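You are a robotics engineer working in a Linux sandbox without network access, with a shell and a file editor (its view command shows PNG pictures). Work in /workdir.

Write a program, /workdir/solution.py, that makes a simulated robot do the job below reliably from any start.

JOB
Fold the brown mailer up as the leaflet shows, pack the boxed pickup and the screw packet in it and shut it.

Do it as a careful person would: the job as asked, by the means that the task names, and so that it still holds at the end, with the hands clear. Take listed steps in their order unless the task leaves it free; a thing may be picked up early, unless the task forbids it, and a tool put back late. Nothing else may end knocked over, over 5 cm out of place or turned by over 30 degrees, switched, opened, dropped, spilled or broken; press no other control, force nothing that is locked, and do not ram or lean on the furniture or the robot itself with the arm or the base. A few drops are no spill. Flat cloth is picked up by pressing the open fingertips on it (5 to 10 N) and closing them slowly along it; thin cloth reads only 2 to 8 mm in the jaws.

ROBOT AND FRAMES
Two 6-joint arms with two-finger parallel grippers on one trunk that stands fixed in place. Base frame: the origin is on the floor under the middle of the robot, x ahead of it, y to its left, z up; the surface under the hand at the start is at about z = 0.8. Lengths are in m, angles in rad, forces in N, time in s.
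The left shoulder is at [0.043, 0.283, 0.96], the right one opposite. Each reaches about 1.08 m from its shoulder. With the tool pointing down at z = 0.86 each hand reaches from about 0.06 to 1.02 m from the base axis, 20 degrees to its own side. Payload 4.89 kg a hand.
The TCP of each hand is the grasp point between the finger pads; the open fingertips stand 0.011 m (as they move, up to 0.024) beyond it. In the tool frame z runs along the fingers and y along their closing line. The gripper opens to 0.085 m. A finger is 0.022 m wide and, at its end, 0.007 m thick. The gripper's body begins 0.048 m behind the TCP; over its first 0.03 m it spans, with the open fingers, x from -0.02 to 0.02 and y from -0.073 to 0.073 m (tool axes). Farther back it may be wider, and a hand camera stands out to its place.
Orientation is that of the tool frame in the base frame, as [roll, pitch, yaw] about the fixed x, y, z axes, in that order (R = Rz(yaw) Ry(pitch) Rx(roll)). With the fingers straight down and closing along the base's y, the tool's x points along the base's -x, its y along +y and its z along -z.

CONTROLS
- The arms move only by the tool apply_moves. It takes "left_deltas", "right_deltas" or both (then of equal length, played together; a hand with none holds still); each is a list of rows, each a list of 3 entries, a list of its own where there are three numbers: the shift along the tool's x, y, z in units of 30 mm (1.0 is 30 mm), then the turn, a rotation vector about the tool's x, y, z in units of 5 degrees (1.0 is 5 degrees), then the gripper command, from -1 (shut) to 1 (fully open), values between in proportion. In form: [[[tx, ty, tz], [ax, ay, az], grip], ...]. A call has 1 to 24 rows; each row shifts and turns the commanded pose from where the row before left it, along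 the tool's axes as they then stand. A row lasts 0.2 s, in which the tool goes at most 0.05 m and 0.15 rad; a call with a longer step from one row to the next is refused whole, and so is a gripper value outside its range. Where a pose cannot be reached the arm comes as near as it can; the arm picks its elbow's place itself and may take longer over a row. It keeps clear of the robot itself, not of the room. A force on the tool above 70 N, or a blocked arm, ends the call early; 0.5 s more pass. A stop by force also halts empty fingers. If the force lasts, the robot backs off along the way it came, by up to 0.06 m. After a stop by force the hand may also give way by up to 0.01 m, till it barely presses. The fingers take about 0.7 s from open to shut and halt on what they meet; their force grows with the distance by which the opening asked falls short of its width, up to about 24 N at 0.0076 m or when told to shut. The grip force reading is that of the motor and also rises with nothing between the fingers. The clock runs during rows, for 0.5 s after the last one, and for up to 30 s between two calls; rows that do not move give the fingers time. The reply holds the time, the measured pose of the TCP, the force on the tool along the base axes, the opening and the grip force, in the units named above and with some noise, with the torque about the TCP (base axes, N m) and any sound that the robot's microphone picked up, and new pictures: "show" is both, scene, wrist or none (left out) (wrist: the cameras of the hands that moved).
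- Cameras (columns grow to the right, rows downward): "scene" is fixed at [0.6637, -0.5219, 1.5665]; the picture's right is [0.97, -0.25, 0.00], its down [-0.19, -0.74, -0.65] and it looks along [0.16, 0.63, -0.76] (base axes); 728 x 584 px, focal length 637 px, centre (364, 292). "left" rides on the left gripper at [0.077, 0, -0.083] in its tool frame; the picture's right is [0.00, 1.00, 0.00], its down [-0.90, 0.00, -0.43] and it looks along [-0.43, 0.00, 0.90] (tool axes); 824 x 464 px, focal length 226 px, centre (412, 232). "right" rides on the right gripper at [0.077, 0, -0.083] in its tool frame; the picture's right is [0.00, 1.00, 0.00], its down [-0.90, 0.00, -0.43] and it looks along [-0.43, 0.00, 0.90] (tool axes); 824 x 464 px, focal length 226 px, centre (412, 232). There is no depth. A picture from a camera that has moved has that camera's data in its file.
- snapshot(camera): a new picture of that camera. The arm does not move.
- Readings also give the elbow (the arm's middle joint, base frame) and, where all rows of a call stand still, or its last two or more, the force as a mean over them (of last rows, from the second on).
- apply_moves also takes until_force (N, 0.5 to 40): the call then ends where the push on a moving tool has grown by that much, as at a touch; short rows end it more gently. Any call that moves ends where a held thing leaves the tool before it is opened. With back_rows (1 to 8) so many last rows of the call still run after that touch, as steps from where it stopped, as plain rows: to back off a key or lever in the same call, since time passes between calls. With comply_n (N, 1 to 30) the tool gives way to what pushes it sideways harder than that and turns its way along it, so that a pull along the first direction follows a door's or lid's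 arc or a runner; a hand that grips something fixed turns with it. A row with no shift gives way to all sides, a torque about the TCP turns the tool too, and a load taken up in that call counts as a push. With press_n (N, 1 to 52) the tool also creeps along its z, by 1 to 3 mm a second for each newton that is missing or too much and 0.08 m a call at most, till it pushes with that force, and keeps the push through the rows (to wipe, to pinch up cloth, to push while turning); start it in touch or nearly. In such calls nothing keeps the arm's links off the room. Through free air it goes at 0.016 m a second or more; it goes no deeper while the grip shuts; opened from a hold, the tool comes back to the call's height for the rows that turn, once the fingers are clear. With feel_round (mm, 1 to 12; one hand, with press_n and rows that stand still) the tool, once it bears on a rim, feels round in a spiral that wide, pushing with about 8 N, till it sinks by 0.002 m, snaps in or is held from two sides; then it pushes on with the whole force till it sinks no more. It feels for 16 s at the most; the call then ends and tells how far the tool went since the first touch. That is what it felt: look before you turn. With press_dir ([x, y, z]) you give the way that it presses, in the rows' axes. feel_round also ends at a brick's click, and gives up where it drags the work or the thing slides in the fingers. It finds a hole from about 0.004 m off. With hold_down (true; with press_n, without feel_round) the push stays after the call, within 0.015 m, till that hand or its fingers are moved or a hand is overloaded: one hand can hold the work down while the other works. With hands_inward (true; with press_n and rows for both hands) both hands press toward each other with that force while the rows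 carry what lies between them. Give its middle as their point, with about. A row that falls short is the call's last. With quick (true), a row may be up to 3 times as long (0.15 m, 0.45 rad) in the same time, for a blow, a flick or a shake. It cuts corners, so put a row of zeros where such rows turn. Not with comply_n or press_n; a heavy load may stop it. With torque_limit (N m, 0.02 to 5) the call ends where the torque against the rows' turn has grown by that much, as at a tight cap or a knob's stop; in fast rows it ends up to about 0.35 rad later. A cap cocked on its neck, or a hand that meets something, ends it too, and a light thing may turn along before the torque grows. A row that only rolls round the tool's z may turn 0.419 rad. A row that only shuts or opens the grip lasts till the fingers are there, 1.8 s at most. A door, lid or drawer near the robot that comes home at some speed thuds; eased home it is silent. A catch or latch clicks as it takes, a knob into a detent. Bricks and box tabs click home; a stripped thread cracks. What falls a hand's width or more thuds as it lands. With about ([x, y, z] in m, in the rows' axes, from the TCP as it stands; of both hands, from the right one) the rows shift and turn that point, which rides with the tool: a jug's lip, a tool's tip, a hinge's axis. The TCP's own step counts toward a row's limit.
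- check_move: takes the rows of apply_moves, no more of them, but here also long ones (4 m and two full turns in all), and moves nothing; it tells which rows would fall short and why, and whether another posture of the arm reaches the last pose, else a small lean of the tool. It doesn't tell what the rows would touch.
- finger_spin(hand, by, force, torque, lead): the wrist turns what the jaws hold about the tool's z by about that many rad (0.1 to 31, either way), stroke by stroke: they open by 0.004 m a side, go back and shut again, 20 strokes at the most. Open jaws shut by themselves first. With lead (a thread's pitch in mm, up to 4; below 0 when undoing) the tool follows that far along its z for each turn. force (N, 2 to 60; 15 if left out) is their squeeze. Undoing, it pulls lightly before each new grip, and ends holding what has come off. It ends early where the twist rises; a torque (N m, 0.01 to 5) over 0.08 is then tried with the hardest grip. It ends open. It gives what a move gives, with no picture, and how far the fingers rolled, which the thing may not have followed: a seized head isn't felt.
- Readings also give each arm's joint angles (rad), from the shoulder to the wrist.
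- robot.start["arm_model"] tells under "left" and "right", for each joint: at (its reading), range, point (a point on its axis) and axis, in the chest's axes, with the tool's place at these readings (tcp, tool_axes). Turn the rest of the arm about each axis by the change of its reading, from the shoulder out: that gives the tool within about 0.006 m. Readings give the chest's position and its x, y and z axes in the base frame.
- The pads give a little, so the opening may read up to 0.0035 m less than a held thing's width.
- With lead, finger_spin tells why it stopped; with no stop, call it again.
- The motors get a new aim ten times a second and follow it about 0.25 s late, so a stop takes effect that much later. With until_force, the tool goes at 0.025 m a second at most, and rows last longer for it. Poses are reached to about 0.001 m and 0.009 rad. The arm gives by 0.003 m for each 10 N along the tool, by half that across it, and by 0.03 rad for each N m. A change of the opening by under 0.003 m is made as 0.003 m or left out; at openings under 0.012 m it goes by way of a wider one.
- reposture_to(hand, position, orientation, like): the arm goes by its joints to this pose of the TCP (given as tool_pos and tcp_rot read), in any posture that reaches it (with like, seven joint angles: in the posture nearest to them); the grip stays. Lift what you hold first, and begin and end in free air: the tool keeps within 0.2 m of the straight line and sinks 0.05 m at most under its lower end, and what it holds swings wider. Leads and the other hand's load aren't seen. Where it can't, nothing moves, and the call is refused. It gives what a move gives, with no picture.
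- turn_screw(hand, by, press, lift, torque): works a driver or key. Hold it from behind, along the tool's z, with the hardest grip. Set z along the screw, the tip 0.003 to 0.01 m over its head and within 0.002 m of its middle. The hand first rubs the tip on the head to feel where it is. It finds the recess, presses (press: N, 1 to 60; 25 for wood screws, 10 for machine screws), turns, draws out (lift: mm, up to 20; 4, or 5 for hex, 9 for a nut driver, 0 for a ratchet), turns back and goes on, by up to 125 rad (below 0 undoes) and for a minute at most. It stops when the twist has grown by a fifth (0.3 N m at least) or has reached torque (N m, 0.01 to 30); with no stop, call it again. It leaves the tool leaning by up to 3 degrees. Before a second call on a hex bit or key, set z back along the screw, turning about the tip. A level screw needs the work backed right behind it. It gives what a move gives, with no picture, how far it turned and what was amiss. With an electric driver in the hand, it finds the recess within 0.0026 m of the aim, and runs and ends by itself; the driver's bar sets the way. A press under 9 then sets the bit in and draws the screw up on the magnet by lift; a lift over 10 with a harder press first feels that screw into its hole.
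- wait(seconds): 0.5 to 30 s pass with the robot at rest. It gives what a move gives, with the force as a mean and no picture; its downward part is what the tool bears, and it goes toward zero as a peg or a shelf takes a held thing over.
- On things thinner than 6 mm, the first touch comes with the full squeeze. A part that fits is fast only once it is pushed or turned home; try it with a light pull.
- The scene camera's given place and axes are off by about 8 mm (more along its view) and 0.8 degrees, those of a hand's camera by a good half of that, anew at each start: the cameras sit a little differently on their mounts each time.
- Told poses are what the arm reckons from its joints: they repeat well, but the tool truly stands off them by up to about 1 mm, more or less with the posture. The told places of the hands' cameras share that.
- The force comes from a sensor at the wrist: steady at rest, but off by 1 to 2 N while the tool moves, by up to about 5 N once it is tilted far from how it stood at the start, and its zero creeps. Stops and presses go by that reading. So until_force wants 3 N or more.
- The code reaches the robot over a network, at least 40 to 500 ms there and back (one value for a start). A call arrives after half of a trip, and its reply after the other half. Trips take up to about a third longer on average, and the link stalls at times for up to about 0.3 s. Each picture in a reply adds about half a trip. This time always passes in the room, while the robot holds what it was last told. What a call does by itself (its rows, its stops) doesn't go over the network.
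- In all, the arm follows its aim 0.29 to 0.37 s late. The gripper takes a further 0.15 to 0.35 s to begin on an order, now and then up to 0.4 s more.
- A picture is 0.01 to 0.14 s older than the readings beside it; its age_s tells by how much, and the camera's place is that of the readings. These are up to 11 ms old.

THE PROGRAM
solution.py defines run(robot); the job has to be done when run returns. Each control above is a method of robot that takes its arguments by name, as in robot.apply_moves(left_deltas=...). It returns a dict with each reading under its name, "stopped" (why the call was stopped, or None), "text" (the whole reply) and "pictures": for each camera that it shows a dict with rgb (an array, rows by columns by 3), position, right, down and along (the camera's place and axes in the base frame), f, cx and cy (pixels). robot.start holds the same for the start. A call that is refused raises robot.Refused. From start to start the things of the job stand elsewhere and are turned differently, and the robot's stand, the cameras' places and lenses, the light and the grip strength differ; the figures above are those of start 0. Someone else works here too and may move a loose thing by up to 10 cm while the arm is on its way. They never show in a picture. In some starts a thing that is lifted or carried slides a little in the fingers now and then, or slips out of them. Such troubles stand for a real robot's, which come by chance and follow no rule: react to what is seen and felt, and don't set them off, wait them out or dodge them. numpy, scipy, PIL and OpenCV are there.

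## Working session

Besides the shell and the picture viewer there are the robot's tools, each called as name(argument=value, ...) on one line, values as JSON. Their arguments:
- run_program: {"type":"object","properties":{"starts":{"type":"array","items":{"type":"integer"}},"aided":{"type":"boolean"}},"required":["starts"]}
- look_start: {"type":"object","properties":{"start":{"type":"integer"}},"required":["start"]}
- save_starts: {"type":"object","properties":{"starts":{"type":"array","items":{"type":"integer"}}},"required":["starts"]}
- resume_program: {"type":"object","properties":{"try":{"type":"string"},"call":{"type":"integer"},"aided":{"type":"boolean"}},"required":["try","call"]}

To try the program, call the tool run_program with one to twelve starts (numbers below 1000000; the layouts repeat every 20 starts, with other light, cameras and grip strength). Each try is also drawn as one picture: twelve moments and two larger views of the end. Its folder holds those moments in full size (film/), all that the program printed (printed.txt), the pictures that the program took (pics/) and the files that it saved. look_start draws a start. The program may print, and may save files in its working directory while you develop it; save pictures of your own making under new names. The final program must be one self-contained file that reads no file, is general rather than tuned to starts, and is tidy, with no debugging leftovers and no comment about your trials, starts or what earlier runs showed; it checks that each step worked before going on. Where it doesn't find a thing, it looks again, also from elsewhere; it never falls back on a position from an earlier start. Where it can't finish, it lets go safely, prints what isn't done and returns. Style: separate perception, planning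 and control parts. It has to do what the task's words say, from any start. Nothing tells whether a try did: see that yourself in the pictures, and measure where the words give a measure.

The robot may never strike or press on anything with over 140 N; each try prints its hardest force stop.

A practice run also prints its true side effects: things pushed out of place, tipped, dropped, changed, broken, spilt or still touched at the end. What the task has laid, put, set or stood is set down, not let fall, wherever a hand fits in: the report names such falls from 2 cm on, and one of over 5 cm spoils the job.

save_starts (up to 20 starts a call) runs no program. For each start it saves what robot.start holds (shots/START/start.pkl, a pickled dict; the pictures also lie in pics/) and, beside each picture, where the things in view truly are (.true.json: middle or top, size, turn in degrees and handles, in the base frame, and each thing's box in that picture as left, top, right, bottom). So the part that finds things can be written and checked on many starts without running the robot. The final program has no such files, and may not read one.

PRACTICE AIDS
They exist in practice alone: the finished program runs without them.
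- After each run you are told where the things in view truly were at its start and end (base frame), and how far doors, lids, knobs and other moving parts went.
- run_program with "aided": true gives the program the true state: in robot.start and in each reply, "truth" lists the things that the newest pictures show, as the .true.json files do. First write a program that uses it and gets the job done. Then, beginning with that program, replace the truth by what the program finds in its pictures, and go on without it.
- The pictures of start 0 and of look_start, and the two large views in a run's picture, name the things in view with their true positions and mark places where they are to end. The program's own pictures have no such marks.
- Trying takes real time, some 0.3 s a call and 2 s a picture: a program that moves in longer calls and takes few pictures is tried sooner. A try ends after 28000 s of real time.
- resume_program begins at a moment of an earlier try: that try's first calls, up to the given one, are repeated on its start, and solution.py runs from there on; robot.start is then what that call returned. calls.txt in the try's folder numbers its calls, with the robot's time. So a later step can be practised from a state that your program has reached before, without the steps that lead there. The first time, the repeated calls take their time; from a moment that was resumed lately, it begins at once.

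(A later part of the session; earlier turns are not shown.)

```bash
cd /workdir && cat src/10_geometry.py src/20_mailer.py src/35_planning.py
```

```text
"""Fold the brown mailer, pack the boxed pickup and the screw packet in it, and shut it.

Lengths are in mm and angles in degrees throughout.
"""
import re
from collections import namedtuple
from contextlib import suppress
from functools import cached_property, lru_cache, partial
from itertools import compress

import cv2
import numpy as np
from scipy.ndimage import gaussian_filter1d, maximum_filter
from scipy.optimize import least_squares, minimize
from scipy.spatial import ConvexHull
from scipy.spatial.transform import Rotation

# ---------------------------------------------------------------------------
# Geometry
# ---------------------------------------------------------------------------

RIGHT, LEFT = 1, -1
HAND = {RIGHT: "right", LEFT: "left"}
X, Y, Z = np.eye(3)

BENCH_HEIGHT = 800.0
CARD = 3.0
PAD_HALF_WIDTH = 11.0
PAD_THICKNESS = 7.5
FULLY_OPEN = 85.0

Pose = namedtuple("Pose", "position axes opening")


def turn(axis, degrees):
    return Rotation.from_rotvec(np.asarray(axis, float) * np.radians(degrees)).as_matrix()


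def wrapped(degrees):
    return (degrees + 180) % 360 - 180


def tip_reach(opening):
    """How far the fingertips stand beyond the TCP; they swing on a link as they close."""
    return np.sqrt(57.5 ** 2 - (opening / 2 - 5.7) ** 2) - 33.0


def attitude(outward=0.0, backward=0.0, camera=-90.0):
    """Tool axes: fingers down, camera toward a heading, then leant to +x and to +y."""
    upright = turn(Z, camera) @ np.diag([1.0, -1.0, -1.0])
    return turn(X, -backward) @ turn(Y, outward) @ upright


class Frame:
    """A level frame on the bench. Seen from the left side, its x is mirrored."""

    def __init__(self, origin, yaw, side=RIGHT):
        self.origin, self.yaw, self.side = np.array(origin, float), float(yaw), side
        self.axes = turn(Z, yaw) @ np.diag([side, 1.0, 1.0])

    def seen_from(self, side):
        return Frame(self.origin, self.yaw, side)

    def moved(self, x=0.0, y=0.0, yaw=0.0):
        return Frame(self.to_base((x, y, 0)), self.yaw + yaw, self.side)

    def near(self, other, mm, degrees):
        return np.linalg.norm(self.origin - other.origin) < mm and abs(wrapped(self.yaw - other.yaw)) < degrees

    def alike(self, other, mm, degrees):
        """Near, for a thing that looks the same after half a turn."""
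        return self.near(other, mm, degrees) or self.near(other.moved(yaw=180), mm, degrees)

    def to_base(self, points):
        return self.origin + np.asarray(points, float) @ self.axes.T

    def from_base(self, points):
        return (np.asarray(points, float) - self.origin) @ self.axes

    def pose(self, point, axes, opening=0.0, at=(0, 0, 0)):
        """The pose that brings `at` (tool axes, from between the fingertips) to the point."""
        tcp = np.asarray(point, float) - axes @ (np.asarray(at, float) + Z * tip_reach(opening))
        return Pose(self.to_base(tcp), self.axes @ axes @ np.diag([1.0, self.side, 1.0]), opening)
# ---------------------------------------------------------------------------
# The things of the job, in mm. The mailer's frame lies under the middle of its
# floor, with x along its length and y toward the lid.
# ---------------------------------------------------------------------------

FRONT, BACK = -1, 1
END = {FRONT: "front", BACK: "back"}
HALF_LENGTH, HALF_WIDTH, WALL = 88.0, 46.5, 59.0

Panel = namedtuple("Panel", "parent hinge flat outline")
Mailer = namedtuple("Mailer", "frame folds")
Item = namedtuple("Item", "name size redness blueness hand")

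PICKUP = Item("boxed pickup", (92.0, 36.0, 18.0), (-4.0, -0.5), (-0.1, 0.45), LEFT)
SCREWS = Item("screw packet", (60.0, 40.0, 16.0), (-0.25, 0.35), (-4.0, -0.48), RIGHT)


def rectangle(x0, x1, y0, y1):
    return [(x0, y0), (x1, y0), (x1, y1), (x0, y1)]


def cut_blank():
    """The panels of the flat blank; each follows the one that it is hinged to."""
    rim, nose = HALF_WIDTH + WALL, 195.0
    tuck = [(72.5, nose), (72, 228), (67, 241), (55, 247)]
    ear = np.array([(85, 49.5), (123, 49.5), (127, 54), (127, 87), (103, 102), (85, 103.5)])
    wing = [(77, 107.5), (89, 110), (102, 118), (115, 130), (127, 146), (127, 171), (77, 189.5)]
    panels = {
        "floor": Panel(None, 0.0, Y, rectangle(-HALF_LENGTH, HALF_LENGTH, -HALF_WIDTH, HALF_WIDTH)),
        "front wall": Panel("floor", HALF_WIDTH, -Y, rectangle(-85, 85, -rim, -HALF_WIDTH)),
        "back wall": Panel("floor", HALF_WIDTH, Y, rectangle(-85, 85, HALF_WIDTH, rim)),
        "lid": Panel("back wall", rim, Y, rectangle(-77, 77, rim, nose)),
        "tuck flap": Panel("lid", nose, Y, tuck + [(-x, y) for x, y in tuck[::-1]])}
    for side, hand in HAND.items():
        for name, parent, hinge, outline in (
                ("front ear", "front wall", 85.0, ear * (1, -1)),
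                ("back ear", "back wall", 85.0, ear),
                ("outer wall", "floor", HALF_LENGTH, rectangle(HALF_LENGTH, 147.2, -47.5, 47.5)),
                ("wall top", hand + " outer wall", 147.2, rectangle(147.2, 154, -44, 44)),
                ("inner wall", hand + " wall top", 154.0, [(154, -44), (211.5, -41), (211.5, 41), (154, 44)]),
                ("lid wing", "lid", 77.0, wing)):
            panels[f"{hand} {name}"] = Panel(parent, hinge, side * X, np.multiply(outline, (side, 1)))
    return panels


PANELS = cut_blank()
FLAT = {name: 0.0 for name, panel in PANELS.items() if panel.parent}
LOCKED, SPRUNG = (89.5, 82.0, 97.5), (51.0, 42.0, 66.0)


def refolded(mailer, folds):
    return mailer._replace(folds={**mailer.folds, **folds})


def side_folds(side, angles):
    return {f"{HAND[side]} {name}": angle for name, angle in zip(("outer wall", "wall top", "inner wall"), angles)}
# ---------------------------------------------------------------------------
# Planning. Paths are laid out for the right hand; a frame seen from the left
# side mirrors them. Card springs back about halfway, so folds go far past square.
# ---------------------------------------------------------------------------

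HUB = (0.0, 30.0)
OVERHANG_PLACE, TURNING_PLACE = 68.0, 188.0
GRASP_HEIGHT = 6.0
TRAVEL_HEIGHT, TRAVEL_REACH = 245.0, 800.0

# Stations of the hands for pictures: fingertips, attitude and opening.
SURVEY_STATIONS = (((190, 430, 290), (10, 10), 85), ((190, 560, 290), (10, 25), 85), ((190, 640, 280), (10, -20), 85))
CALIBRATION_STATIONS = (((195, 50, 195), (28, -5, -90), 0), ((90, 0, 130), (25, 0, 0), 0),
                        ((190, 0, 110), (25, 0, -170), 0), ((130, 40, 170), (15, 0, -90), 0))
ITEM_STATIONS = (((190, 700, 250), (0, -25), 85), ((330, 680, 250), (5, -20), 85), ((70, 720, 250), (10, -25), 85),
                 ((260, 560, 250), (10, -5), 85), ((130, 760, 250), (15, 0), 85))

Grasp = namedtuple("Grasp", "hover pose width laid")


class Crease:
    """A hinge line: a point on it, the way its panel lies when flat and the way it folds."""

    def __init__(self, point, flat, folded):
        self.point, self.flat, self.folded = (np.array(v, float) for v in (point, flat, folded))

    def direction(self, angle):
        return self.flat * np.cos(np.radians(angle)) + self.folded * np.sin(np.radians(angle))

    def swing(self, angle):
        return turn(np.cross(self.flat, self.folded), angle)

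    def at(self, angle, radius):
        return self.point + radius * self.direction(angle)

    def outside(self, angle, radius, gap=0.0):
        return self.at(angle, radius) - self.direction(angle + 90) * (CARD / 2 + gap)

    def behind(self, angle, radius, axes):
        """Where shut fingertips stand when they touch the panel's outer face."""
        across = np.abs(self.direction(angle + 90) @ axes)
        return self.outside(angle, radius, PAD_HALF_WIDTH * across[0] + PAD_THICKNESS * across[1])


SIDE_CREASE = Crease((HALF_LENGTH, 0, CARD / 2), X, Z)
LID_CREASE = Crease((0, HALF_WIDTH, WALL + CARD / 2), Z, -Y)


def wall_crease(end, x):
    return Crease((x, end * HALF_WIDTH, CARD / 2), end * Y, Z)


def wing_crease(lid):
    return Crease(LID_CREASE.at(lid, 46) + 77 * X, X, LID_CREASE.direction(lid + 90))


def tuck_crease(lid):
    return Crease(LID_CREASE.at(lid, 89.5), LID_CREASE.direction(lid), LID_CREASE.direction(lid + 90))


def between(keys, step=6.0):
    """Rows of numbers from key to key, with the first number changing by `step` at most."""
    keys = np.array(keys, float)
    rows = [keys[0]]
    for a, b in zip(keys, keys[1:]):
        rows += list(np.linspace(a, b, 1 + max(1, int(np.ceil(abs(b[0] - a[0]) / step))))[1:])
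    return rows


def sweep(frame, crease, keys):
    """Shut fingertips push a panel round. Keys: fold angle, radius and the hand's attitude."""
    return [frame.pose(crease.behind(angle, radius, attitude(*lean)), attitude(*lean))
            for angle, radius, *lean in between(keys)]


def raised(pose, by):
    return pose._replace(position=pose.position + Z * by)


def drawn_back(pose, by):
    return pose._replace(position=pose.position - pose.axes[:, 2] * by)


def toward(place, shoulder):
    """A frame at the place, with y pointing away from the shoulder."""
    away = place.origin - shoulder
    return Frame(place.origin, np.degrees(np.arctan2(away[1], away[0])) - 90)


def stretch(place, shoulder):
    return np.linalg.norm((place.origin - shoulder)[:2])


def way_over(start, goal, level, shoulder):
    """Up, across above everything that is being folded, and down. A far hand has to draw in to rise."""
    away = (start.position - shoulder) * (1, 1, 0)
    drawn_in = start._replace(position=start.position - away * max(0, 1 - TRAVEL_REACH / np.linalg.norm(away)))
    return [raised(pose, max(0, level + TRAVEL_HEIGHT - pose.position[2])) for pose in (drawn_in, goal)] + [goal]


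def lookout(frame):
    return frame.pose((195, 50, 195), attitude(28, -5, -90))


def look_stations(stand):
    """From before the mailer, or behind it where the robot is in the way; then from beside it."""
    first = ((195, -60, 195), (28, -21), 0) if stand.origin[0] > 460 else ((195, 100, 195), (28, 11), 0)
    return first, ((195, 20, 195), (28, -5), 0)


def place_ahead(bench, inside):
    """The place straight before the robot that lies so far inside the bench's edge."""
    inward = bench.axes[:, 1]
    return Frame([(bench.origin @ inward + inside) / inward[0], 0, bench.origin[2]], bench.yaw)


def work_place(bench, distance, deepest):
    wanted = bench.from_base([distance, 0, bench.origin[2]])[1]
    return Frame(place_ahead(bench, np.clip(wanted, OVERHANG_PLACE + 12, deepest)).origin, -90)


def next_slide(blank, bench):
    """Where the hands take the blank next: clear of the other things, round, then to the edge."""
    hub, goal = blank.moved(*HUB), place_ahead(bench, OVERHANG_PLACE).moved(*HUB)
    twist = wrapped(goal.yaw - blank.yaw)
    off = goal.from_base(hub.origin)
    if abs(twist) < 3.5 and abs(off[0]) < 30 and abs(off[1]) < 5:
        return None
    if abs(twist) > 20:
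        goal = place_ahead(bench, TURNING_PLACE)
        twist = np.clip(twist, -70, 70) if goal.from_base(hub.origin)[1] < 45 else 0.0
    return Frame(hub.origin, -90 - twist / 2), Frame(goal.origin, -90 + twist / 2)


def holding_pose(frame, x, y, lean):
    return frame.pose((x, y, CARD), attitude(*lean), at=(PAD_HALF_WIDTH, 0, 0))


def slide_path(start, end, side, shoulder):
    """The blank lags a little behind the fingertips that drag it, so they go farther. A far hand leans back."""
    frames = [Frame(start.origin + (end.origin - start.origin) * share,
                    start.yaw + (end.yaw - start.yaw) * share, side) for share in np.linspace(0, 1.09, 13)]
    lean = np.interp(stretch(frames[0].moved(HALF_LENGTH), shoulder), (870, 1000), (0, 33))
    return [holding_pose(frame, HALF_LENGTH, -PAD_HALF_WIDTH, (0, -lean)) for frame in frames]


def front_pinch(frame, angle, opening=0.0, lift=0.0, roll=0.0):
    tilt = turn(Y, roll)
    point = tilt @ wall_crease(FRONT, 35).at(angle, 30) + Z * lift
    return frame.pose(point, tilt @ attitude(22, angle - 90, 0), opening)


def hook_front_path(frame):
    """A finger's side takes the front wall by the edge that overhangs the bench."""
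    crease, lean = wall_crease(FRONT, 40), (10, -25, -90)
    hook = [frame.pose(crease.at(angle, radius), attitude(*lean), at=(-PAD_HALF_WIDTH, 0, -16))
            for angle, radius in between([(0, 68), (1, 59), (50, 58)])]
    return hook + sweep(frame, crease, [(60, 45, *lean), (100, 48, *lean), (80, 48, *lean),
                                       (30, 54, *lean), (18, 72, *lean)])


def crease_front_path(frame):
    return sweep(frame, wall_crease(FRONT, 40),
                 [(18, 72, 10, -25, -90), (30, 54, 10, -25, -90), (60, 48, 10, -25, -90), (110, 46, 15, -20, -90),
                  (140, 41, 15, -10, -90), (155, 41, 15, -10, -90)])


def lift_back_paths(frame):
    """The way in under the lid of the tilted blank, and from there up."""
    crease, axes = wall_crease(BACK, 52), turn(Z, 28) @ attitude(56, 0, -180)
    under = [frame.pose((105, 245, 24), axes), frame.pose((52, 212, 22), axes)]
    return under, [frame.pose(crease.behind(angle, 170, axes), axes) for angle, in between([(12,), (97,)])]


def stand_back_path(frame, x, back, goal):
    """A finger's side pushes the back wall up by the far edge of the tuck flap."""
    return [frame.pose(wall_crease(BACK, x).at(angle, radius), attitude(12, 0, -90), at=(12, 0, -20))
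            for angle, radius in between([(back - 5, 212), (back - 2, 200), (goal, 200)])]


def crease_back_path(frame, back):
    return stand_back_path(frame, -40, back, 88) + sweep(
        frame, wall_crease(BACK, -40), [(100, 182, 12, 0, -90), (128, 182, 12, 15, -90), (131, 120, 12, 15, -90),
                                        (134, 46, 12, 15, -90), (152, 43, 12, 15, -90)])


def ear_path(frame, end, wall):
    crease = Crease(wall_crease(end, 85).at(wall, 17), X, -end * Y)
    away = end == BACK
    start = frame.pose(crease.point + (22, end * 48, 0), attitude(48, 0, -90))
    return [start] + sweep(frame, crease,
                           [(-20, 31, 48, 0, -90), (30, 31, 48, -8 * away, -90), (60, 29, 42, -20 * away, -90),
                            (90, 27, 30, -24 * away, -90), (130, 29, 18, -20 * away, -90),
                            (166 + 4 * away, 31, 15, -4 - 12 * away, -90)])


def lift_side_paths(frame):
    """The way in under the side flap of the tilted mailer, and from there up."""
    under = [frame.pose((x, 0, z), attitude(58, 0, -180))
             for x, z in ((260, 130), (250, 40), (235, 26), (200, 26))]
    up = [frame.pose(SIDE_CREASE.at(angle, 125), attitude(lean, 0, -180), at=(12, 0, -22))
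          for angle, lean in between([(22, 58), (40, 58), (55, 40)])]
    return under, up + sweep(frame, SIDE_CREASE, [(62, 105, 38, 0, -180), (96, 105, 38, 0, -180)])


def astride(frame, inner, height, opening):
    """Jaws over the side wall, with the inner finger's face at x = `inner`."""
    return frame.pose((inner + opening / 2, -4, CARD + height), attitude(0, -18, -90), opening)


def roll_paths(frame):
    """One finger stands the side flap up and lays its end level; then both roll that down."""
    up = [frame.pose(SIDE_CREASE.at(angle, radius) - 9 * Y, attitude(lean, -18, -90), 70, at=(0, 50, -17))
          for angle, radius, lean in between([(28, 148, 25), (40, 126, 25), (85, 125, 0)])]
    top = Crease((85, 0, 61), Z, -X)
    over = [astride(frame, x + PAD_THICKNESS, z, 70)
            for x, _, z in (top.outside(angle, 50) for angle, in between([(10,), (88,)], 10))]
    return up + over, [astride(frame, *key) for key in ((42, 48, 80), (45, 32, 74), (53, 17, 57), (59, 11, 44))]


def roll_again_paths(frame):
    """The same for a flap that has sprung out curled; here the outer finger has to keep it up."""
    up = [frame.pose(SIDE_CREASE.outside(angle, radius) - 4 * Y, attitude(lean, -18, -90), gap, at=(0, -gap / 2, 0))
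          for angle, radius, gap, lean in between([(30, 47, 85, 42), (60, 42, 80, 35), (88, 38, 62, 28)])]
    return up, [astride(frame, *key) for key in ((42, 33, 54), (47, 24, 52), (53, 17, 50), (59, 11, 44))]


def bend_lid_path(frame):
    crease = Crease(LID_CREASE.point + 40 * X, Z, Y)
    return sweep(frame, crease, [(-14, 125, 12, -25, -90), (30, 125, 12, -10, -90), (68, 122, 12, 0, -90)])


def plan_grasp(item, place, shoulder):
    """The camera stays on the robot's side of the hand, which leans back to reach far."""
    radial = toward(place, shoulder)
    quarter = min((k for k in range(4) if item.size[1 - k % 2] < 65),
                  key=lambda k: place.moved(yaw=90 * k).axes[:, 0] @ radial.axes[:, 1])
    width, frame = item.size[1 - quarter % 2], place.moved(yaw=90 * quarter)
    lean = np.interp(stretch(place, shoulder), (740, 870), (-5, 15))
    axes = attitude(-lean * frame.axes[:, 0] @ radial.axes[:, 1], 0, 0)
    pose = frame.pose((0, 0, GRASP_HEIGHT), axes, width)._replace(opening=min(FULLY_OPEN, width + 26))
    return Grasp(pose._replace(position=pose.position + radial.axes @ (0, -40, 130)), pose, width,
                 turn(Z, -90 * (quarter % 2)) @ axes)


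def draw_nearer_path(item, place, shoulder):
    radial = toward(place, shoulder)
    axes = attitude(0, -np.interp(stretch(place, shoulder), (890, 1020), (15, 45)))
    return [radial.pose((0, y, item.size[2]), axes, at=(PAD_HALF_WIDTH, 0, 0)) for y in (0, -60)]


def way_into_box(frame, grasp):
    """Round the lid and over the side wall, low, so that nothing can fall far."""
    return [frame.pose((x, y, z + GRASP_HEIGHT), grasp.laid, grasp.width)._replace(opening=grasp.width - 9)
            for x, y, z in ((240, 200, 42), (220, 0, 42), (160, 0, 76), (0, 0, 76), (0, 0, 0))]


def lid_pinch(frame, lid):
    return frame.pose(LID_CREASE.at(lid, 44) + 60 * X, attitude(68, -lid, -180), 60)


def wing_path(frame, lid):
    crease, axes = wing_crease(lid), attitude(68, -lid, -180)
    return [frame.pose(crease.behind(angle, radius, crease.swing(follow) @ axes), crease.swing(follow) @ axes)
            for angle, radius, follow in between([(-30, 42, 0), (64, 41, 0), (120, 39, 5), (167, 38, 24)], 8)]


def over_lid(backward):
    return attitude(20, backward, -180)


def tuck_path(frame, lid):
    crease = tuck_crease(lid)
    begin = [frame.pose(crease.at(angle, 52) + (-15, 12, -14), over_lid(5))
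             for angle, in between([(-22,), (28,)], 8)]
    return begin + [frame.pose(crease.behind(angle, radius, over_lid(lean)) - 15 * X, over_lid(lean))
                    for angle, radius, lean in between([(38, 42, 5), (80, 41, 20), (134, 40, 10)])]


def tuck_pinch(frame, lid, tuck):
    return frame.pose(tuck_crease(lid).at(tuck, 14) - 15 * X, over_lid(-lid - tuck), 50)


def shut_paths(frame, lid):
    """The open jaws cradle lid and tuck, swing them over the rim, and press the lid down."""
    def cradle(angle, tuck, rear, front):
        a, b = LID_CREASE.outside(angle, 89.5 - rear), tuck_crease(angle).outside(tuck, front)
        lean = -np.degrees(np.arctan2(a[2] - b[2], a[1] - b[1]))
        return frame.pose((a + b) / 2, over_lid(lean), np.linalg.norm(a - b), at=(0, 0, 4))

    catch = [frame.pose(tuck_crease(lid).outside(tuck, radius), over_lid(lean - lid), gap, at=(0, -gap / 2 - 1, 4))
             for tuck, radius, gap, lean in between([(56, 39, 70, 15), (90, 35, 62, 18), (120, 35, 48, 12)])]
    swing = [cradle(*key) for key in between([(lid, 133, 30, 39), (62, 133, 30, 39), (66, 123, 32, 33),
                                              (70, 107, 33, 21)], 3)]
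    press = [frame.pose(LID_CREASE.outside(angle, 56), over_lid(lean), gap, at=(0, gap / 2, 4))
             for angle, gap, lean in between([(70, 38, -15), (74, 78, -15), (93, 78, -26)], 1.5)]
    return catch, swing, press


def backstop(frame):
    return frame.pose(wall_crease(BACK, 0).outside(90, 35, PAD_THICKNESS + 2), attitude(30, 30, 0))


def press_home_path(frame, lid):
    return sweep(frame, LID_CREASE, [(lid - 10, 66, 0, -8, -90), (95, 66, 0, -8, -90)])
```

```bash
cd /workdir && cat src/40_arms.py; sed -n 1,250p src/50_job.py
```

```text
# ---------------------------------------------------------------------------
# Control
# ---------------------------------------------------------------------------

Pace = namedtuple("Pace", "mm degrees")
FAST, CARRYING, STEADY = Pace(36, 8), Pace(20, 6), Pace(14, 5)
BRISK, SLOW, CREEP = Pace(10, 5), Pace(6, 4), Pace(2.5, 2)
ROWS_PER_CALL = 24
TOUCH, LOST = "as much as was asked", "left the tool"


class Trouble(Exception):
    """A step did not go as planned."""


class Leg:
    """The straight way between two poses. On a half turn the camera passes on the robot's side."""

    def __init__(self, a, b):
        before, after = (np.degrees(np.arctan2(-pose.axes[1, 0], -pose.axes[0, 0])) for pose in (a, b))
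        self.a, self.b, self.swing = a, b, after - before if abs(after - before) > 160 else 0.0
        self.spin = Rotation.from_matrix((turn(Z, self.swing) @ a.axes).T @ b.axes).as_rotvec(degrees=True)

    def rows(self, pace):
        return int(np.ceil(max(np.linalg.norm(self.b.position - self.a.position) / pace.mm,
                               (abs(self.swing) + np.linalg.norm(self.spin)) / pace.degrees, 1)))

    def at(self, share):
        a, b = self.a, self.b
        return Pose(a.position + (b.position - a.position) * share,
                    turn(Z, self.swing * share) @ a.axes @ turn(self.spin, share),
                    a.opening + (b.opening - a.opening) * share)


class Arms:
    """Turns lists of poses into rows and keeps track of what each hand was last told."""

    def __init__(self, robot):
        self.robot = robot
        self.reading = robot.start
        self.told = {side: self.measured(side) for side in HAND}
        self.clicked = False
        self.holding = {}

    def measured(self, side):
        name = HAND[side]
        return Pose(1000 * np.array(self.reading[name + "_tool_pos"], float),
                    Rotation.from_euler("xyz", self.reading[name + "_tcp_rot"]).as_matrix(),
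                    float(np.clip(1000 * self.reading[name + "_width"], 0, FULLY_OPEN)))

    def force(self, side):
        return np.array(self.reading[HAND[side] + "_force"], float)

    def take_bearings(self, side):
        """Rows are relative, so small errors add up; a hand in free air shows where it really aims."""
        self.told[side] = self.told[side]._replace(position=self.measured(side).position)

    def reaches(self, side, pose):
        rows = {HAND[side] + "_deltas": [self._row(self.told[side], pose)]}
        return "short" not in self.robot.check_move(**rows)["text"]

    def move(self, side, path, pace=FAST, feel=None):
        return self.move_both({side: path}, pace, feel)

    def move_both(self, paths, pace=FAST, feel=None):
        """Follow the paths. With `feel` (N), stop at such a touch and return True."""
        steps = self._subdivide({s: p if isinstance(p, list) else [p] for s, p in paths.items()}, pace)
        count = len(next(iter(steps.values()))) - 1
        options = {"until_force": feel} if feel else {}
        for first in range(0, count, ROWS_PER_CALL):
            part = {side: poses[first:first + ROWS_PER_CALL + 1] for side, poses in steps.items()}
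            rows = {HAND[side] + "_deltas": [self._row(a, b) for a, b in zip(poses, poses[1:])]
                    for side, poses in part.items()}
            self.reading = self.robot.apply_moves(**rows, **options)
            self.clicked |= "click" in self.reading["text"]
            short = re.search(".*out of reach.*", self.reading["text"])
            stop = self.reading["stopped"] or (short and short.group())
            if not stop:
                self.told.update({side: poses[-1] for side, poses in part.items()})
                continue
            idle = {side: [self.told[side]] for side in HAND if side not in steps}
            done = first + self._note_stop(part, stop)
            if feel and TOUCH in stop:
                return True
            if LOST not in stop or any(f"{HAND[side]} hand" in stop for side in self.holding):
                raise Trouble(stop)
            # Card that slides out from between the fingers is no reason to halt a fold.
            rest = {side: poses[min(done + 1, count):] for side, poses in steps.items()}
            return self.move_both({**idle, **rest}, pace, feel)
        return False

    def rest(self, seconds):
        self.reading = self.robot.wait(seconds=float(seconds))

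    def grip(self, side, opening):
        self.move(side, [self.told[side]._replace(opening=opening)] * 3)

    def shift(self, side, by, pace=FAST, feel=None):
        pose = self.told[side]
        return self.move(side, pose._replace(position=pose.position + by), pace, feel)

    def back_out(self, side, distance, pace=STEADY):
        self.shift(side, -distance * self.told[side].axes[:, 2], pace)

    def _subdivide(self, paths, pace):
        steps = {side: [self.told[side]] for side in paths}
        for index in range(max(map(len, paths.values()))):
            legs = {side: Leg(steps[side][-1], path[min(index, len(path) - 1)]) for side, path in paths.items()}
            count = max(leg.rows(pace) for leg in legs.values())
            for side, leg in legs.items():
                steps[side] += [leg.at(row / count) for row in range(1, count + 1)]
        return steps

    @staticmethod
    def _row(a, b):
        shift = a.axes.T @ (b.position - a.position) / 30
        spin = Rotation.from_matrix(a.axes.T @ b.axes).as_rotvec(degrees=True) / 5
        return [shift.tolist(), spin.tolist(), float(np.clip(2 * b.opening / FULLY_OPEN - 1, -1, 1))]

    def _note_stop(self, part, stop):
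        """Take up the pose from which the next call will start; return the row that stopped."""
        row = re.search(r"row (\d+)", stop)
        if self.reading["stopped"] and TOUCH not in stop:
            self.told = {side: self.measured(side)._replace(opening=self.told[side].opening) for side in HAND}
        for side, poses in part.items():
            index = min(int(row.group(1)), len(poses) - 1) if row else len(poses) - 1
            a, b, now = poses[index - 1], poses[index], self.measured(side)
            line = b.position - a.position
            if TOUCH in stop and line @ line > 1e-6 and np.allclose(a.axes, b.axes):
                along = (now.position - a.position) @ line / (line @ line)
                self.told[side] = b._replace(position=a.position + line * along)
            else:
                self.told[side] = now._replace(opening=b.opening)
        return index
# ---------------------------------------------------------------------------
# The job: perception, planning and control put together, step by step.
# ---------------------------------------------------------------------------

Step = namedtuple("Step", "name do done")
ATTEMPTS = 4
HOLDING_FORCE, SEATING_FORCE = 21, 13


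class Job:
    """The steps of the leaflet. Each is done from a fresh look and checked by the next."""

    def __init__(self, robot):
        self.arms, self.eyes = Arms(robot), Eyes(robot)
        self.shoulders = {side: 1000 * np.array(robot.start["arm_model"][name]["point"][0], float)
                          for side, name in HAND.items()}
        self.level = BENCH_HEIGHT
        self.bench = self.mailer = self.last_seen = None
        self.packed = []

    def frame(self, side=RIGHT):
        return Frame((*self.mailer.frame.origin[:2], self.level), self.mailer.frame.yaw, side)

    def ahead(self, side):
        return Frame(self.level * Z, -90, side)

    def fold(self, name):
        return self.mailer.folds[name]

    def expect(self, folds):
        self.mailer = refolded(self.mailer, folds)

    def expect_at(self, place):
        self.mailer = self.mailer._replace(frame=Frame((*place.origin[:2], self.mailer.frame.origin[2]), place.yaw))

    # Looking

    def travel(self, goals):
        self.arms.move_both({side: way_over(self.arms.told[side], goal, self.level, self.shoulders[side])
                             for side, goal in goals.items()})
        for side in goals:
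            self.arms.take_bearings(side)

    def views_from(self, frame, stations):
        views = []
        for point, lean, opening in stations:
            self.travel({side: frame.seen_from(side).pose(point, attitude(*lean), opening) for side in HAND})
            views += self.eyes.views()
        return views

    def over_mailer(self, nearest, farthest, offset=0.0):
        x, y, _ = self.frame().moved(*HUB).origin
        return Frame((np.clip(x + offset, nearest, farthest), np.clip(y, -150, 150), self.level), -90)

    def survey(self):
        """Find the blank, calibrate the cameras on it, and find the edge of the bench."""
        for x, y in ((0, 0), (50, 40), (-50, -30), (0, 80)):
            wide = self.views_from(self.ahead(RIGHT).moved(x, y), SURVEY_STATIONS)
            self.mailer = find_blank(wide[-2:])
            close = self.views_from(self.over_mailer(430, 760), CALIBRATION_STATIONS)
            mounts, blank = calibrate(self.mailer, close)
            blank = right_way_round(blank, close)
            if not all(shows(blank, close[first:first + 2]) for first in range(0, len(close), 2)):
                continue
            for view in wide:
                view.remount(mounts[view.side])
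            self.eyes.mounts, self.mailer, self.last_seen = mounts, blank, blank
            # The pictures give the bench's height to a few mm; where they agree, the told one is finer.
            height = blank.frame.origin[2]
            self.level = BENCH_HEIGHT if abs(height - BENCH_HEIGHT) < 5 else height
            self.bench = find_bench(wide[:-2], height)
            if self.bench:
                return
        raise Trouble("the blank or the edge of the bench isn't to be seen")

    def look(self):
        for offset in (0, 100, -100):
            stand = self.over_mailer(400, 690, offset)
            views = self.views_from(stand, look_stations(stand))
            found = track_mailer(self.last_seen, self.mailer, views)
            if found:
                self.mailer = self.last_seen = found
                self.packed = [item for item in (PICKUP, SCREWS)
                               if all(lies_in(item, found.frame, view) for view in views[-2:])]
                return
        raise Trouble("the mailer isn't to be seen")

    def glance(self, side):
        if has_moved(self.mailer, self.eyes.view(side)):
            raise Trouble("the mailer isn't where it was")

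    def spot(self, item, near=None):
        fits = [fit for fit in spot_item(item, self.eyes.view(item.hand), self.level)
                if fit[0] > 0.7 or (near and fit[0] > 0.6 and fit[1].near(near, 20, 360))]
        return max(fits, key=lambda fit: fit[0])[1] if fits else None

    def find(self, item):
        for point, lean, opening in ITEM_STATIONS:
            self.travel({item.hand: self.ahead(item.hand).pose(point, attitude(*lean), opening)})
            place = self.spot(item)
            if place:
                return place
        raise Trouble(f"the {item.name} isn't to be seen")

    # Ways of handling card

    def bear_down(self, poses, force):
        """The arms give, each by its own amount: aim below the poses till they push with the force."""
        arms = self.arms
        arms.move_both({side: raised(pose, 6) for side, pose in poses.items()}, STEADY)
        free = {side: arms.force(side)[2] for side in poses}
        depth, lack = dict.fromkeys(poses, force / 3), dict.fromkeys(poses, 1.0)
        for _ in range(5):
            depth = {side: min(depth[side] * np.clip(lack[side], 0.4, 3) ** 0.8, 26) for side in poses}
            arms.move_both({side: [raised(pose, -depth[side])] * 3 for side, pose in poses.items()}, CREEP)
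            lack = {side: force / max(arms.force(side)[2] - free[side], 1) for side in poses}
            if all(0.8 < share < 1.2 for share in lack.values()):
                break
        return depth

    def drag(self, paths, force):
        """Press shut fingertips on what lies under the paths' beginnings and draw it along them."""
        depth = self.bear_down({side: path[0] for side, path in paths.items()}, force)
        self.arms.move_both({side: [raised(pose, -depth[side]) for pose in paths[side][1:]] for side in paths}, STEADY)
        self.arms.move_both({side: raised(paths[side][-1], 25) for side in paths}, STEADY)

    def hold_down(self, side, x, y, lean=(28, 0, 0)):
        pose = holding_pose(self.frame(side), x, y, lean)
        self.arms.move(side, [raised(pose, 130), raised(pose, 80)])
        self.glance(-side)
        self.bear_down({side: pose}, HOLDING_FORCE)

    def lift_off(self, side):
        self.arms.shift(side, 110 * Z, STEADY)

    def pinch(self, side, pose, far=50, farther=120):
        self.arms.move(side, [drawn_back(pose, farther), drawn_back(pose, far)])
        if not self.arms.holding:
            self.glance(-side)
        self.arms.move(side, pose, STEADY)
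        self.arms.grip(side, 0)
        self.arms.holding[side] = None

    def pinch_front(self, side):
        self.pinch(side, drawn_back(front_pinch(self.frame(side), self.fold("front wall"), 30), 1))

    def unpinch(self, side, far=90):
        del self.arms.holding[side]
        self.arms.grip(side, 25)
        self.arms.back_out(side, far)

    def push(self, side, path, back_to, pace=SLOW, dwell=0):
        """Fold along the path, let the crease set, then let the panel spring back against the finger."""
        self.arms.move(side, path[0], STEADY)
        self.arms.move(side, path, pace)
        if dwell:
            self.arms.rest(dwell)
        self.arms.move(side, path[back_to:][::-1], STEADY)

    def set_down(self, side, lowest):
        """Lower a held item until it bears on something, and let go of it."""
        grasp = self.arms.holding.pop(side)
        self.arms.move(side, lowest, CREEP, feel=3.5)
        self.arms.shift(side, 1.5 * Z)
        self.arms.grip(side, grasp.width + 4)
        self.arms.shift(side, 60 * Z, STEADY)

    def let_go(self):
        """Leave whatever the hands are at, gently: first the working hand, then the holding one."""
        arms = self.arms
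        for side in sorted(HAND, key=lambda hand: hand in arms.holding):
            pose = arms.told[side]
            with suppress(Trouble):
                if arms.holding.get(side) and arms.measured(side).opening > pose.opening + 3:
                    self.set_down(side, raised(pose, self.level + tip_reach(pose.opening) + 3 - pose.position[2]))
                elif pose.position[2] < self.level + 200:
                    arms.holding.pop(side, None)
                    arms.grip(side, max(pose.opening, 25))
                    arms.back_out(side, 70)
        arms.holding.clear()

    # The steps

    def slide_to_edge(self):
        for _ in range(12):
            stroke = next_slide(self.frame(), self.bench)
            if stroke is None:
                return
            start, end = stroke
            paths = {side: slide_path(start, end, side, self.shoulders[side]) for side in HAND}
            self.arms.move_both({side: raised(path[0], 60) for side, path in paths.items()})
            self.glance(RIGHT)
            self.drag(paths, 10)
            self.expect_at(Frame(end.origin, self.frame().yaw + end.yaw - start.yaw).moved(-HUB[0], -HUB[1]))
            self.look()
        raise Trouble("the blank doesn't slide to the edge of the bench")

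    def lift_front(self):
        self.slide_to_edge()
        path = hook_front_path(self.frame())
        self.hold_down(LEFT, 15, 3, (28, 6, 0))
        self.arms.move(RIGHT, [raised(path[0], 120), raised(path[0], 35)])
        if self.arms.move(RIGHT, path[0], SLOW, feel=6):
            self.bench = self.bench.moved(y=-15)
            raise Trouble("the front wall doesn't overhang the bench")
        self.arms.move(RIGHT, path[1:], SLOW)
        self.lift_off(LEFT)
        self.expect({"front wall": 47})

    def crease_front(self):
        path = crease_front_path(self.frame())
        self.hold_down(LEFT, 15, 32, (28, 14, 0))
        self.expect({"front wall": 88, "left front ear": -18, "right front ear": -18})
        self.arms.move(RIGHT, [raised(path[0], 110), raised(path[0], 45)])
        self.push(RIGHT, path, 0, dwell=12)
        self.lift_off(LEFT)

    def carry(self, place):
        front = self.fold("front wall")
        self.pinch_front(LEFT)
        self.arms.move(LEFT, front_pinch(self.frame(LEFT), front, lift=2), SLOW)
        self.expect_at(place)
        self.arms.move(LEFT, [front_pinch(self.frame(LEFT), front, lift=lift) for lift in (2, 0)], STEADY)
        self.unpinch(LEFT)

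    def lift_back(self):
        """Tilt the blank by its front wall, get a finger under the lid, and swing that up."""
        arms, frame, front = self.arms, self.frame(LEFT), self.fold("front wall")
        under, up = lift_back_paths(self.frame())
        hold = holding_pose(frame, 35, -24, (0, -12, -90))
        self.pinch_front(LEFT)
        self.expect({"back wall": 43})
        arms.move(LEFT, front_pinch(frame, front, lift=2), SLOW)
        arms.move(LEFT, [front_pinch(frame, front - 14 * third, lift=2 + 2.7 * third) for third in (1, 2, 3)], SLOW)
        arms.move(RIGHT, [raised(under[0], 130), raised(under[0], 30)])
        arms.move(RIGHT, under, STEADY)
        arms.move(LEFT, [front_pinch(frame, front - 25, lift=5), front_pinch(frame, front - 8)], SLOW)
        self.unpinch(LEFT, 50)
        arms.move(LEFT, [raised(hold, 130), raised(hold, 80)])
        self.bear_down({LEFT: hold}, HOLDING_FORCE)
        self.push(RIGHT, up, 4, BRISK)
        arms.shift(RIGHT, self.frame().axes @ (60, 20, 0))
        arms.move(RIGHT, lookout(self.frame()))
        self.lift_off(LEFT)

    def crease_back(self):
        path = crease_back_path(self.frame(), self.fold("back wall"))
        self.hold_down(LEFT, 165, 0)
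        self.expect({"back wall": 86, "left back ear": -10, "right back ear": -10})
        self.arms.move(RIGHT, [self.frame().pose((60, 150, 260), attitude(12, 0, -90)), raised(path[0], 60)])
```

```bash
cd /workdir && sed -n 250,500p src/50_job.py
```

```text
        self.arms.move(RIGHT, [self.frame().pose((60, 150, 260), attitude(12, 0, -90)), raised(path[0], 60)])
        self.push(RIGHT, path, 4, BRISK, dwell=14)
        self.arms.back_out(RIGHT, 70)
        self.lift_off(LEFT)

    def open_ears(self, side):
        return [end for end, name in END.items() if self.fold(f"{HAND[side]} {name} ear") < 68]

    def fold_ears(self, side):
        self.hold_down(-side, 40, -6, (22, -1, 0))
        for end in self.open_ears(side):
            path = ear_path(self.frame(side), end, self.fold(END[end] + " wall"))
            self.expect({f"{HAND[side]} {END[end]} ear": 84})
            self.arms.move(side, [raised(drawn_back(path[0], 60), 60), drawn_back(path[0], 60)])
            self.push(side, path, 12)
            self.arms.back_out(side, 80)
        self.lift_off(-side)

    def lift_side(self, side):
        """Tip the mailer by its front wall, get a finger under the side flap, and swing that up."""
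        arms, other, front = self.arms, self.frame(-side), self.fold("front wall")
        under, up = lift_side_paths(self.frame(side))
        sag = 0 if self.locked(-side) else 18
        self.pinch_front(-side)
        self.expect({HAND[side] + " outer wall": 42})
        arms.move(-side, [front_pinch(other, front - sag / 2, lift=15, roll=4),
                          front_pinch(other, front - sag, lift=30 + sag / 3, roll=8)], SLOW)
        arms.move(side, under[:2])
        arms.move(side, under[2:], STEADY)
        arms.move(-side, [front_pinch(other, front), front_pinch(other, 89 + sag / 2, lift=-2)], SLOW)
        self.push(side, up, 3)
        arms.back_out(side, 60)
        self.unpinch(-side, 70)

    def locked(self, side):
        outer, top, inner = map(self.fold, side_folds(side, LOCKED))
        return outer > 80 and top + inner > 155

    def roll_side(self, side):
        """The tab only finds its slot while the front and back walls stand square."""
        arms, frame = self.arms, self.frame(side)
        curled = self.fold(HAND[side] + " inner wall") > 25
        over, down = roll_again_paths(frame) if curled else roll_paths(frame)
        square = stand_back_path(frame, 50, min(self.fold("back wall"), 82), 100)
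        self.pinch_front(-side)
        self.expect({**side_folds(side, LOCKED), "front wall": 88, "back wall": 88})
        arms.move(-side, front_pinch(self.frame(-side), 90, lift=-2), SLOW)
        self.travel({side: raised(square[0], 25)})
        self.push(side, square, 1, STEADY)
        self.travel({side: lookout(frame)})
        arms.move(side, [raised(over[0], 70)] * 2)
        arms.move(side, over[0], STEADY)
        arms.move(side, over, SLOW)
        arms.clicked = False
        arms.move(side, down, CREEP)
        self.lock_tab(side)
        self.unpinch(-side)

    def lock_tab(self, side):
        """Stroke the double wall downward until its tab clicks home; then seat it."""
        arms, frame = self.arms, self.frame(side)
        for opening in (9.8, 9.0, 10.6, 8.4, 10.2, 9.4, 8.0, 7.0):
            arms.move(side, [astride(frame, 76, 15, 16)] + [astride(frame, 80, 19, opening)] * 3, SLOW)
            if arms.measured(side).opening > 25:
                arms.grip(side, 70)
                raise Trouble("the inner wall is jammed")
            arms.move(side, [astride(frame, 80, 4, opening)] * 4, Pace(1.5, 1))
            if arms.clicked:
                break
        arms.move(side, [astride(frame, 72, 9, 25)] * 3)
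        arms.back_out(side, 80)
        if arms.clicked:
            top = frame.pose((80, -20, 62), attitude(0, -6, 0))
            arms.move(side, [raised(top, 25)] * 4)
            self.bear_down({side: top}, SEATING_FORCE)
            arms.move(side, raised(top, 25), STEADY)

    def bend_lid_back(self):
        """The lid has to lean back to leave room for the packing hand."""
        path = bend_lid_path(self.frame(LEFT))
        self.pinch_front(RIGHT)
        self.expect({"lid": -30})
        self.arms.move(LEFT, [raised(self.arms.told[LEFT], 60), raised(path[0], 70)])
        self.push(LEFT, path, 4, BRISK)
        self.unpinch(RIGHT)

    def draw_nearer(self, item, place):
        path = draw_nearer_path(item, place, self.shoulders[item.hand])
        self.arms.move(item.hand, [drawn_back(path[0], 120), raised(path[0], 40)])
        self.drag({item.hand: path}, 6)

    def reach_for(self, item):
        """Come down over an item in stages, and begin again whenever it is seen elsewhere."""
        side, place = item.hand, None
        for _ in range(6):
            place = place or self.find(item)
            grasp = plan_grasp(item, place, self.shoulders[side])
            if not self.arms.reaches(side, raised(grasp.pose, 70)):
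                self.draw_nearer(item, place)
                place = None
                continue
            self.arms.move(side, grasp.hover)
            aimed, place = place, self.spot(item, place)
            if not (place and place.alike(aimed, 15, 10)):
                continue
            self.arms.move(side, raised(plan_grasp(item, place, self.shoulders[side]).pose, 40))
            aimed, place = place, self.spot(item, place)
            if place and place.alike(aimed, 6, 5):
                return plan_grasp(item, place, self.shoulders[side])
            self.arms.move(side, grasp.hover)
        raise Trouble(f"the {item.name} can't be reached")

    def pack(self, item):
        arms, side = self.arms, item.hand
        grasp = self.reach_for(item)
        way = way_into_box(self.frame(side), grasp)
        arms.move(side, grasp.pose, STEADY)
        arms.grip(side, way[0].opening)
        if abs(arms.measured(side).opening - grasp.width) > 6:
            arms.grip(side, grasp.pose.opening)
            raise Trouble(f"the {item.name} isn't between the fingers")
        arms.holding[side] = grasp
        arms.shift(side, 40 * Z, STEADY)
        arms.move(side, way[:1], CARRYING)
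        self.glance(-side)
        arms.move(side, way[1:-1], CARRYING)
        arms.move(side, raised(way[-1], 36), STEADY)
        self.set_down(side, way[-1])

    def fold_wing(self, side, dwell):
        """A wing has to stay square by itself to pass the side wall; the longer held, the more it sets."""
        name, path = HAND[side] + " lid wing", wing_path(self.frame(side), self.fold("lid"))
        if self.fold(name) > 70:
            dwell = np.clip((89 - self.fold(name)) / 3, 0.5, 4)
        self.expect({name: 89})
        self.arms.move(side, [drawn_back(path[0], 60), drawn_back(path[0], 30)])
        self.push(side, path, 11, dwell=dwell)
        self.arms.back_out(side, 50)

    def fold_right_wing(self):
        self.pinch(LEFT, lid_pinch(self.frame(LEFT), self.fold("lid")), 85, 115)
        self.fold_wing(RIGHT, 0.5)
        self.unpinch(LEFT)

    def fold_tuck(self):
        path = tuck_path(self.frame(), self.fold("lid"))
        self.pinch(LEFT, lid_pinch(self.frame(LEFT), self.fold("lid")), 85, 115)
        self.expect({"tuck flap": 66})
        self.travel({RIGHT: raised(path[0], 55)})
        self.push(RIGHT, path + path[-1:] * 8, 9)
        self.arms.shift(RIGHT, 40 * Z, STEADY)
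        self.unpinch(LEFT)

    def fold_left_wing(self):
        pose = tuck_pinch(self.frame(), self.fold("lid"), self.fold("tuck flap"))
        self.travel({RIGHT: drawn_back(pose, 75)})
        self.pinch(RIGHT, pose, 45, 75)
        self.arms.shift(RIGHT, -2 * Z)
        self.fold_wing(LEFT, 0.9)
        self.arms.shift(RIGHT, 2 * Z)
        self.unpinch(RIGHT, 55)

    def swing_lid_in(self):
        """Catching a lid that leans forward would push the box away, so then the other hand backs it."""
        side, lid = RIGHT if wrapped(self.frame().yaw) < -86 else LEFT, min(self.fold("lid"), 60)
        catch, swing, press = shut_paths(self.frame(side), lid)
        self.travel({side: raised(catch[0], 40)})
        self.glance(-side)
        if lid > 8:
            self.arms.move(-side, drawn_back(backstop(self.frame(-side)), 170))
            self.arms.move(-side, backstop(self.frame(-side)), STEADY)
        self.expect({"lid": 87, "tuck flap": 92})
        self.arms.move(side, catch + swing, SLOW)
        self.arms.move(side, press, CREEP, feel=18)
        self.arms.shift(side, 40 * Z, SLOW)
        if lid > 8:
            self.arms.back_out(-side, 100)

    def tucked_in(self):
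        """Unless the tuck flap is inside the front wall, the lid springs halfway up."""
        return self.fold("lid") > 66 or self.fold("lid") + self.fold("tuck flap") > 166

    def shut_lid(self):
        if not self.tucked_in():
            self.swing_lid_in()
            self.look()
        if not self.tucked_in():
            raise Trouble("the tuck flap isn't inside the front wall")
        path = press_home_path(self.frame(), self.fold("lid"))
        self.arms.move(RIGHT, raised(path[0], 40))
        self.glance(LEFT)
        self.expect({"lid": 90, "tuck flap": 90})
        self.arms.move(RIGHT, path[0], STEADY)
        self.arms.move(RIGHT, path, CREEP, feel=25)
        self.lift_off(RIGHT)

    def steps(self):
        def folding(name, do, panel, low, high=180):
            return Step(name, do, lambda: low < self.fold(panel) < high)

        def placing(name, distance, deepest):
            place = work_place(self.bench, distance, deepest)
            return Step(name, partial(self.carry, place), lambda: self.frame().near(place, 25, 5))

        yield folding("lift the front wall", self.lift_front, "front wall", 28)
        yield folding("stand the front wall up", self.crease_front, "front wall", 74)
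        yield placing("draw the blank in from the edge", 450, 190)
        yield folding("lift the back wall", self.lift_back, "back wall", 28)
        yield folding("stand the back wall up", self.crease_back, "back wall", 74)
        yield placing("bring the mailer between the hands", 510, 290)
        for side, hand in HAND.items():
            yield Step(f"fold the {hand} ears in", partial(self.fold_ears, side),
                       lambda side=side: not self.open_ears(side))
        for side, hand in HAND.items():
            yield folding(f"lift the {hand} side wall", partial(self.lift_side, side), f"{hand} outer wall", 32)
            yield Step(f"lock the {hand} side wall", partial(self.roll_side, side), partial(self.locked, side))
        yield placing("set the box straight", 510, 290)
        yield folding("lean the lid back", self.bend_lid_back, "lid", -90, -18)
        for item in (PICKUP, SCREWS):
            yield Step(f"pack the {item.name}", partial(self.pack, item), lambda item=item: item in self.packed)
        yield folding("fold the lid's right wing", self.fold_right_wing, "right lid wing", 85.5)
        yield folding("fold the tuck flap", self.fold_tuck, "tuck flap", 50)
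        yield folding("fold the lid's left wing", self.fold_left_wing, "left lid wing", 85.5)
        yield folding("shut the lid", self.shut_lid, "lid", 85)

    def carry_out(self, step):
        for _ in range(ATTEMPTS):
            if step.done():
                return
            try:
                step.do()
            except Trouble as trouble:
                print(f"While trying to {step.name}: {trouble}")
                self.let_go()
            self.look()
        if not step.done():
            raise Trouble(f"{ATTEMPTS} attempts to {step.name} failed")


def run(robot):
    job, steps = Job(robot), []
    try:
        job.survey()
        steps = list(job.steps())
        while steps:
            job.carry_out(steps[0])
            del steps[0]
        print("The mailer is folded, packed and shut.")
    except (Trouble, robot.Refused) as trouble:
        job.let_go()
        print(f"Stopped: {trouble}. Not done: {', '.join(step.name for step in steps) or 'the whole job'}.")
```

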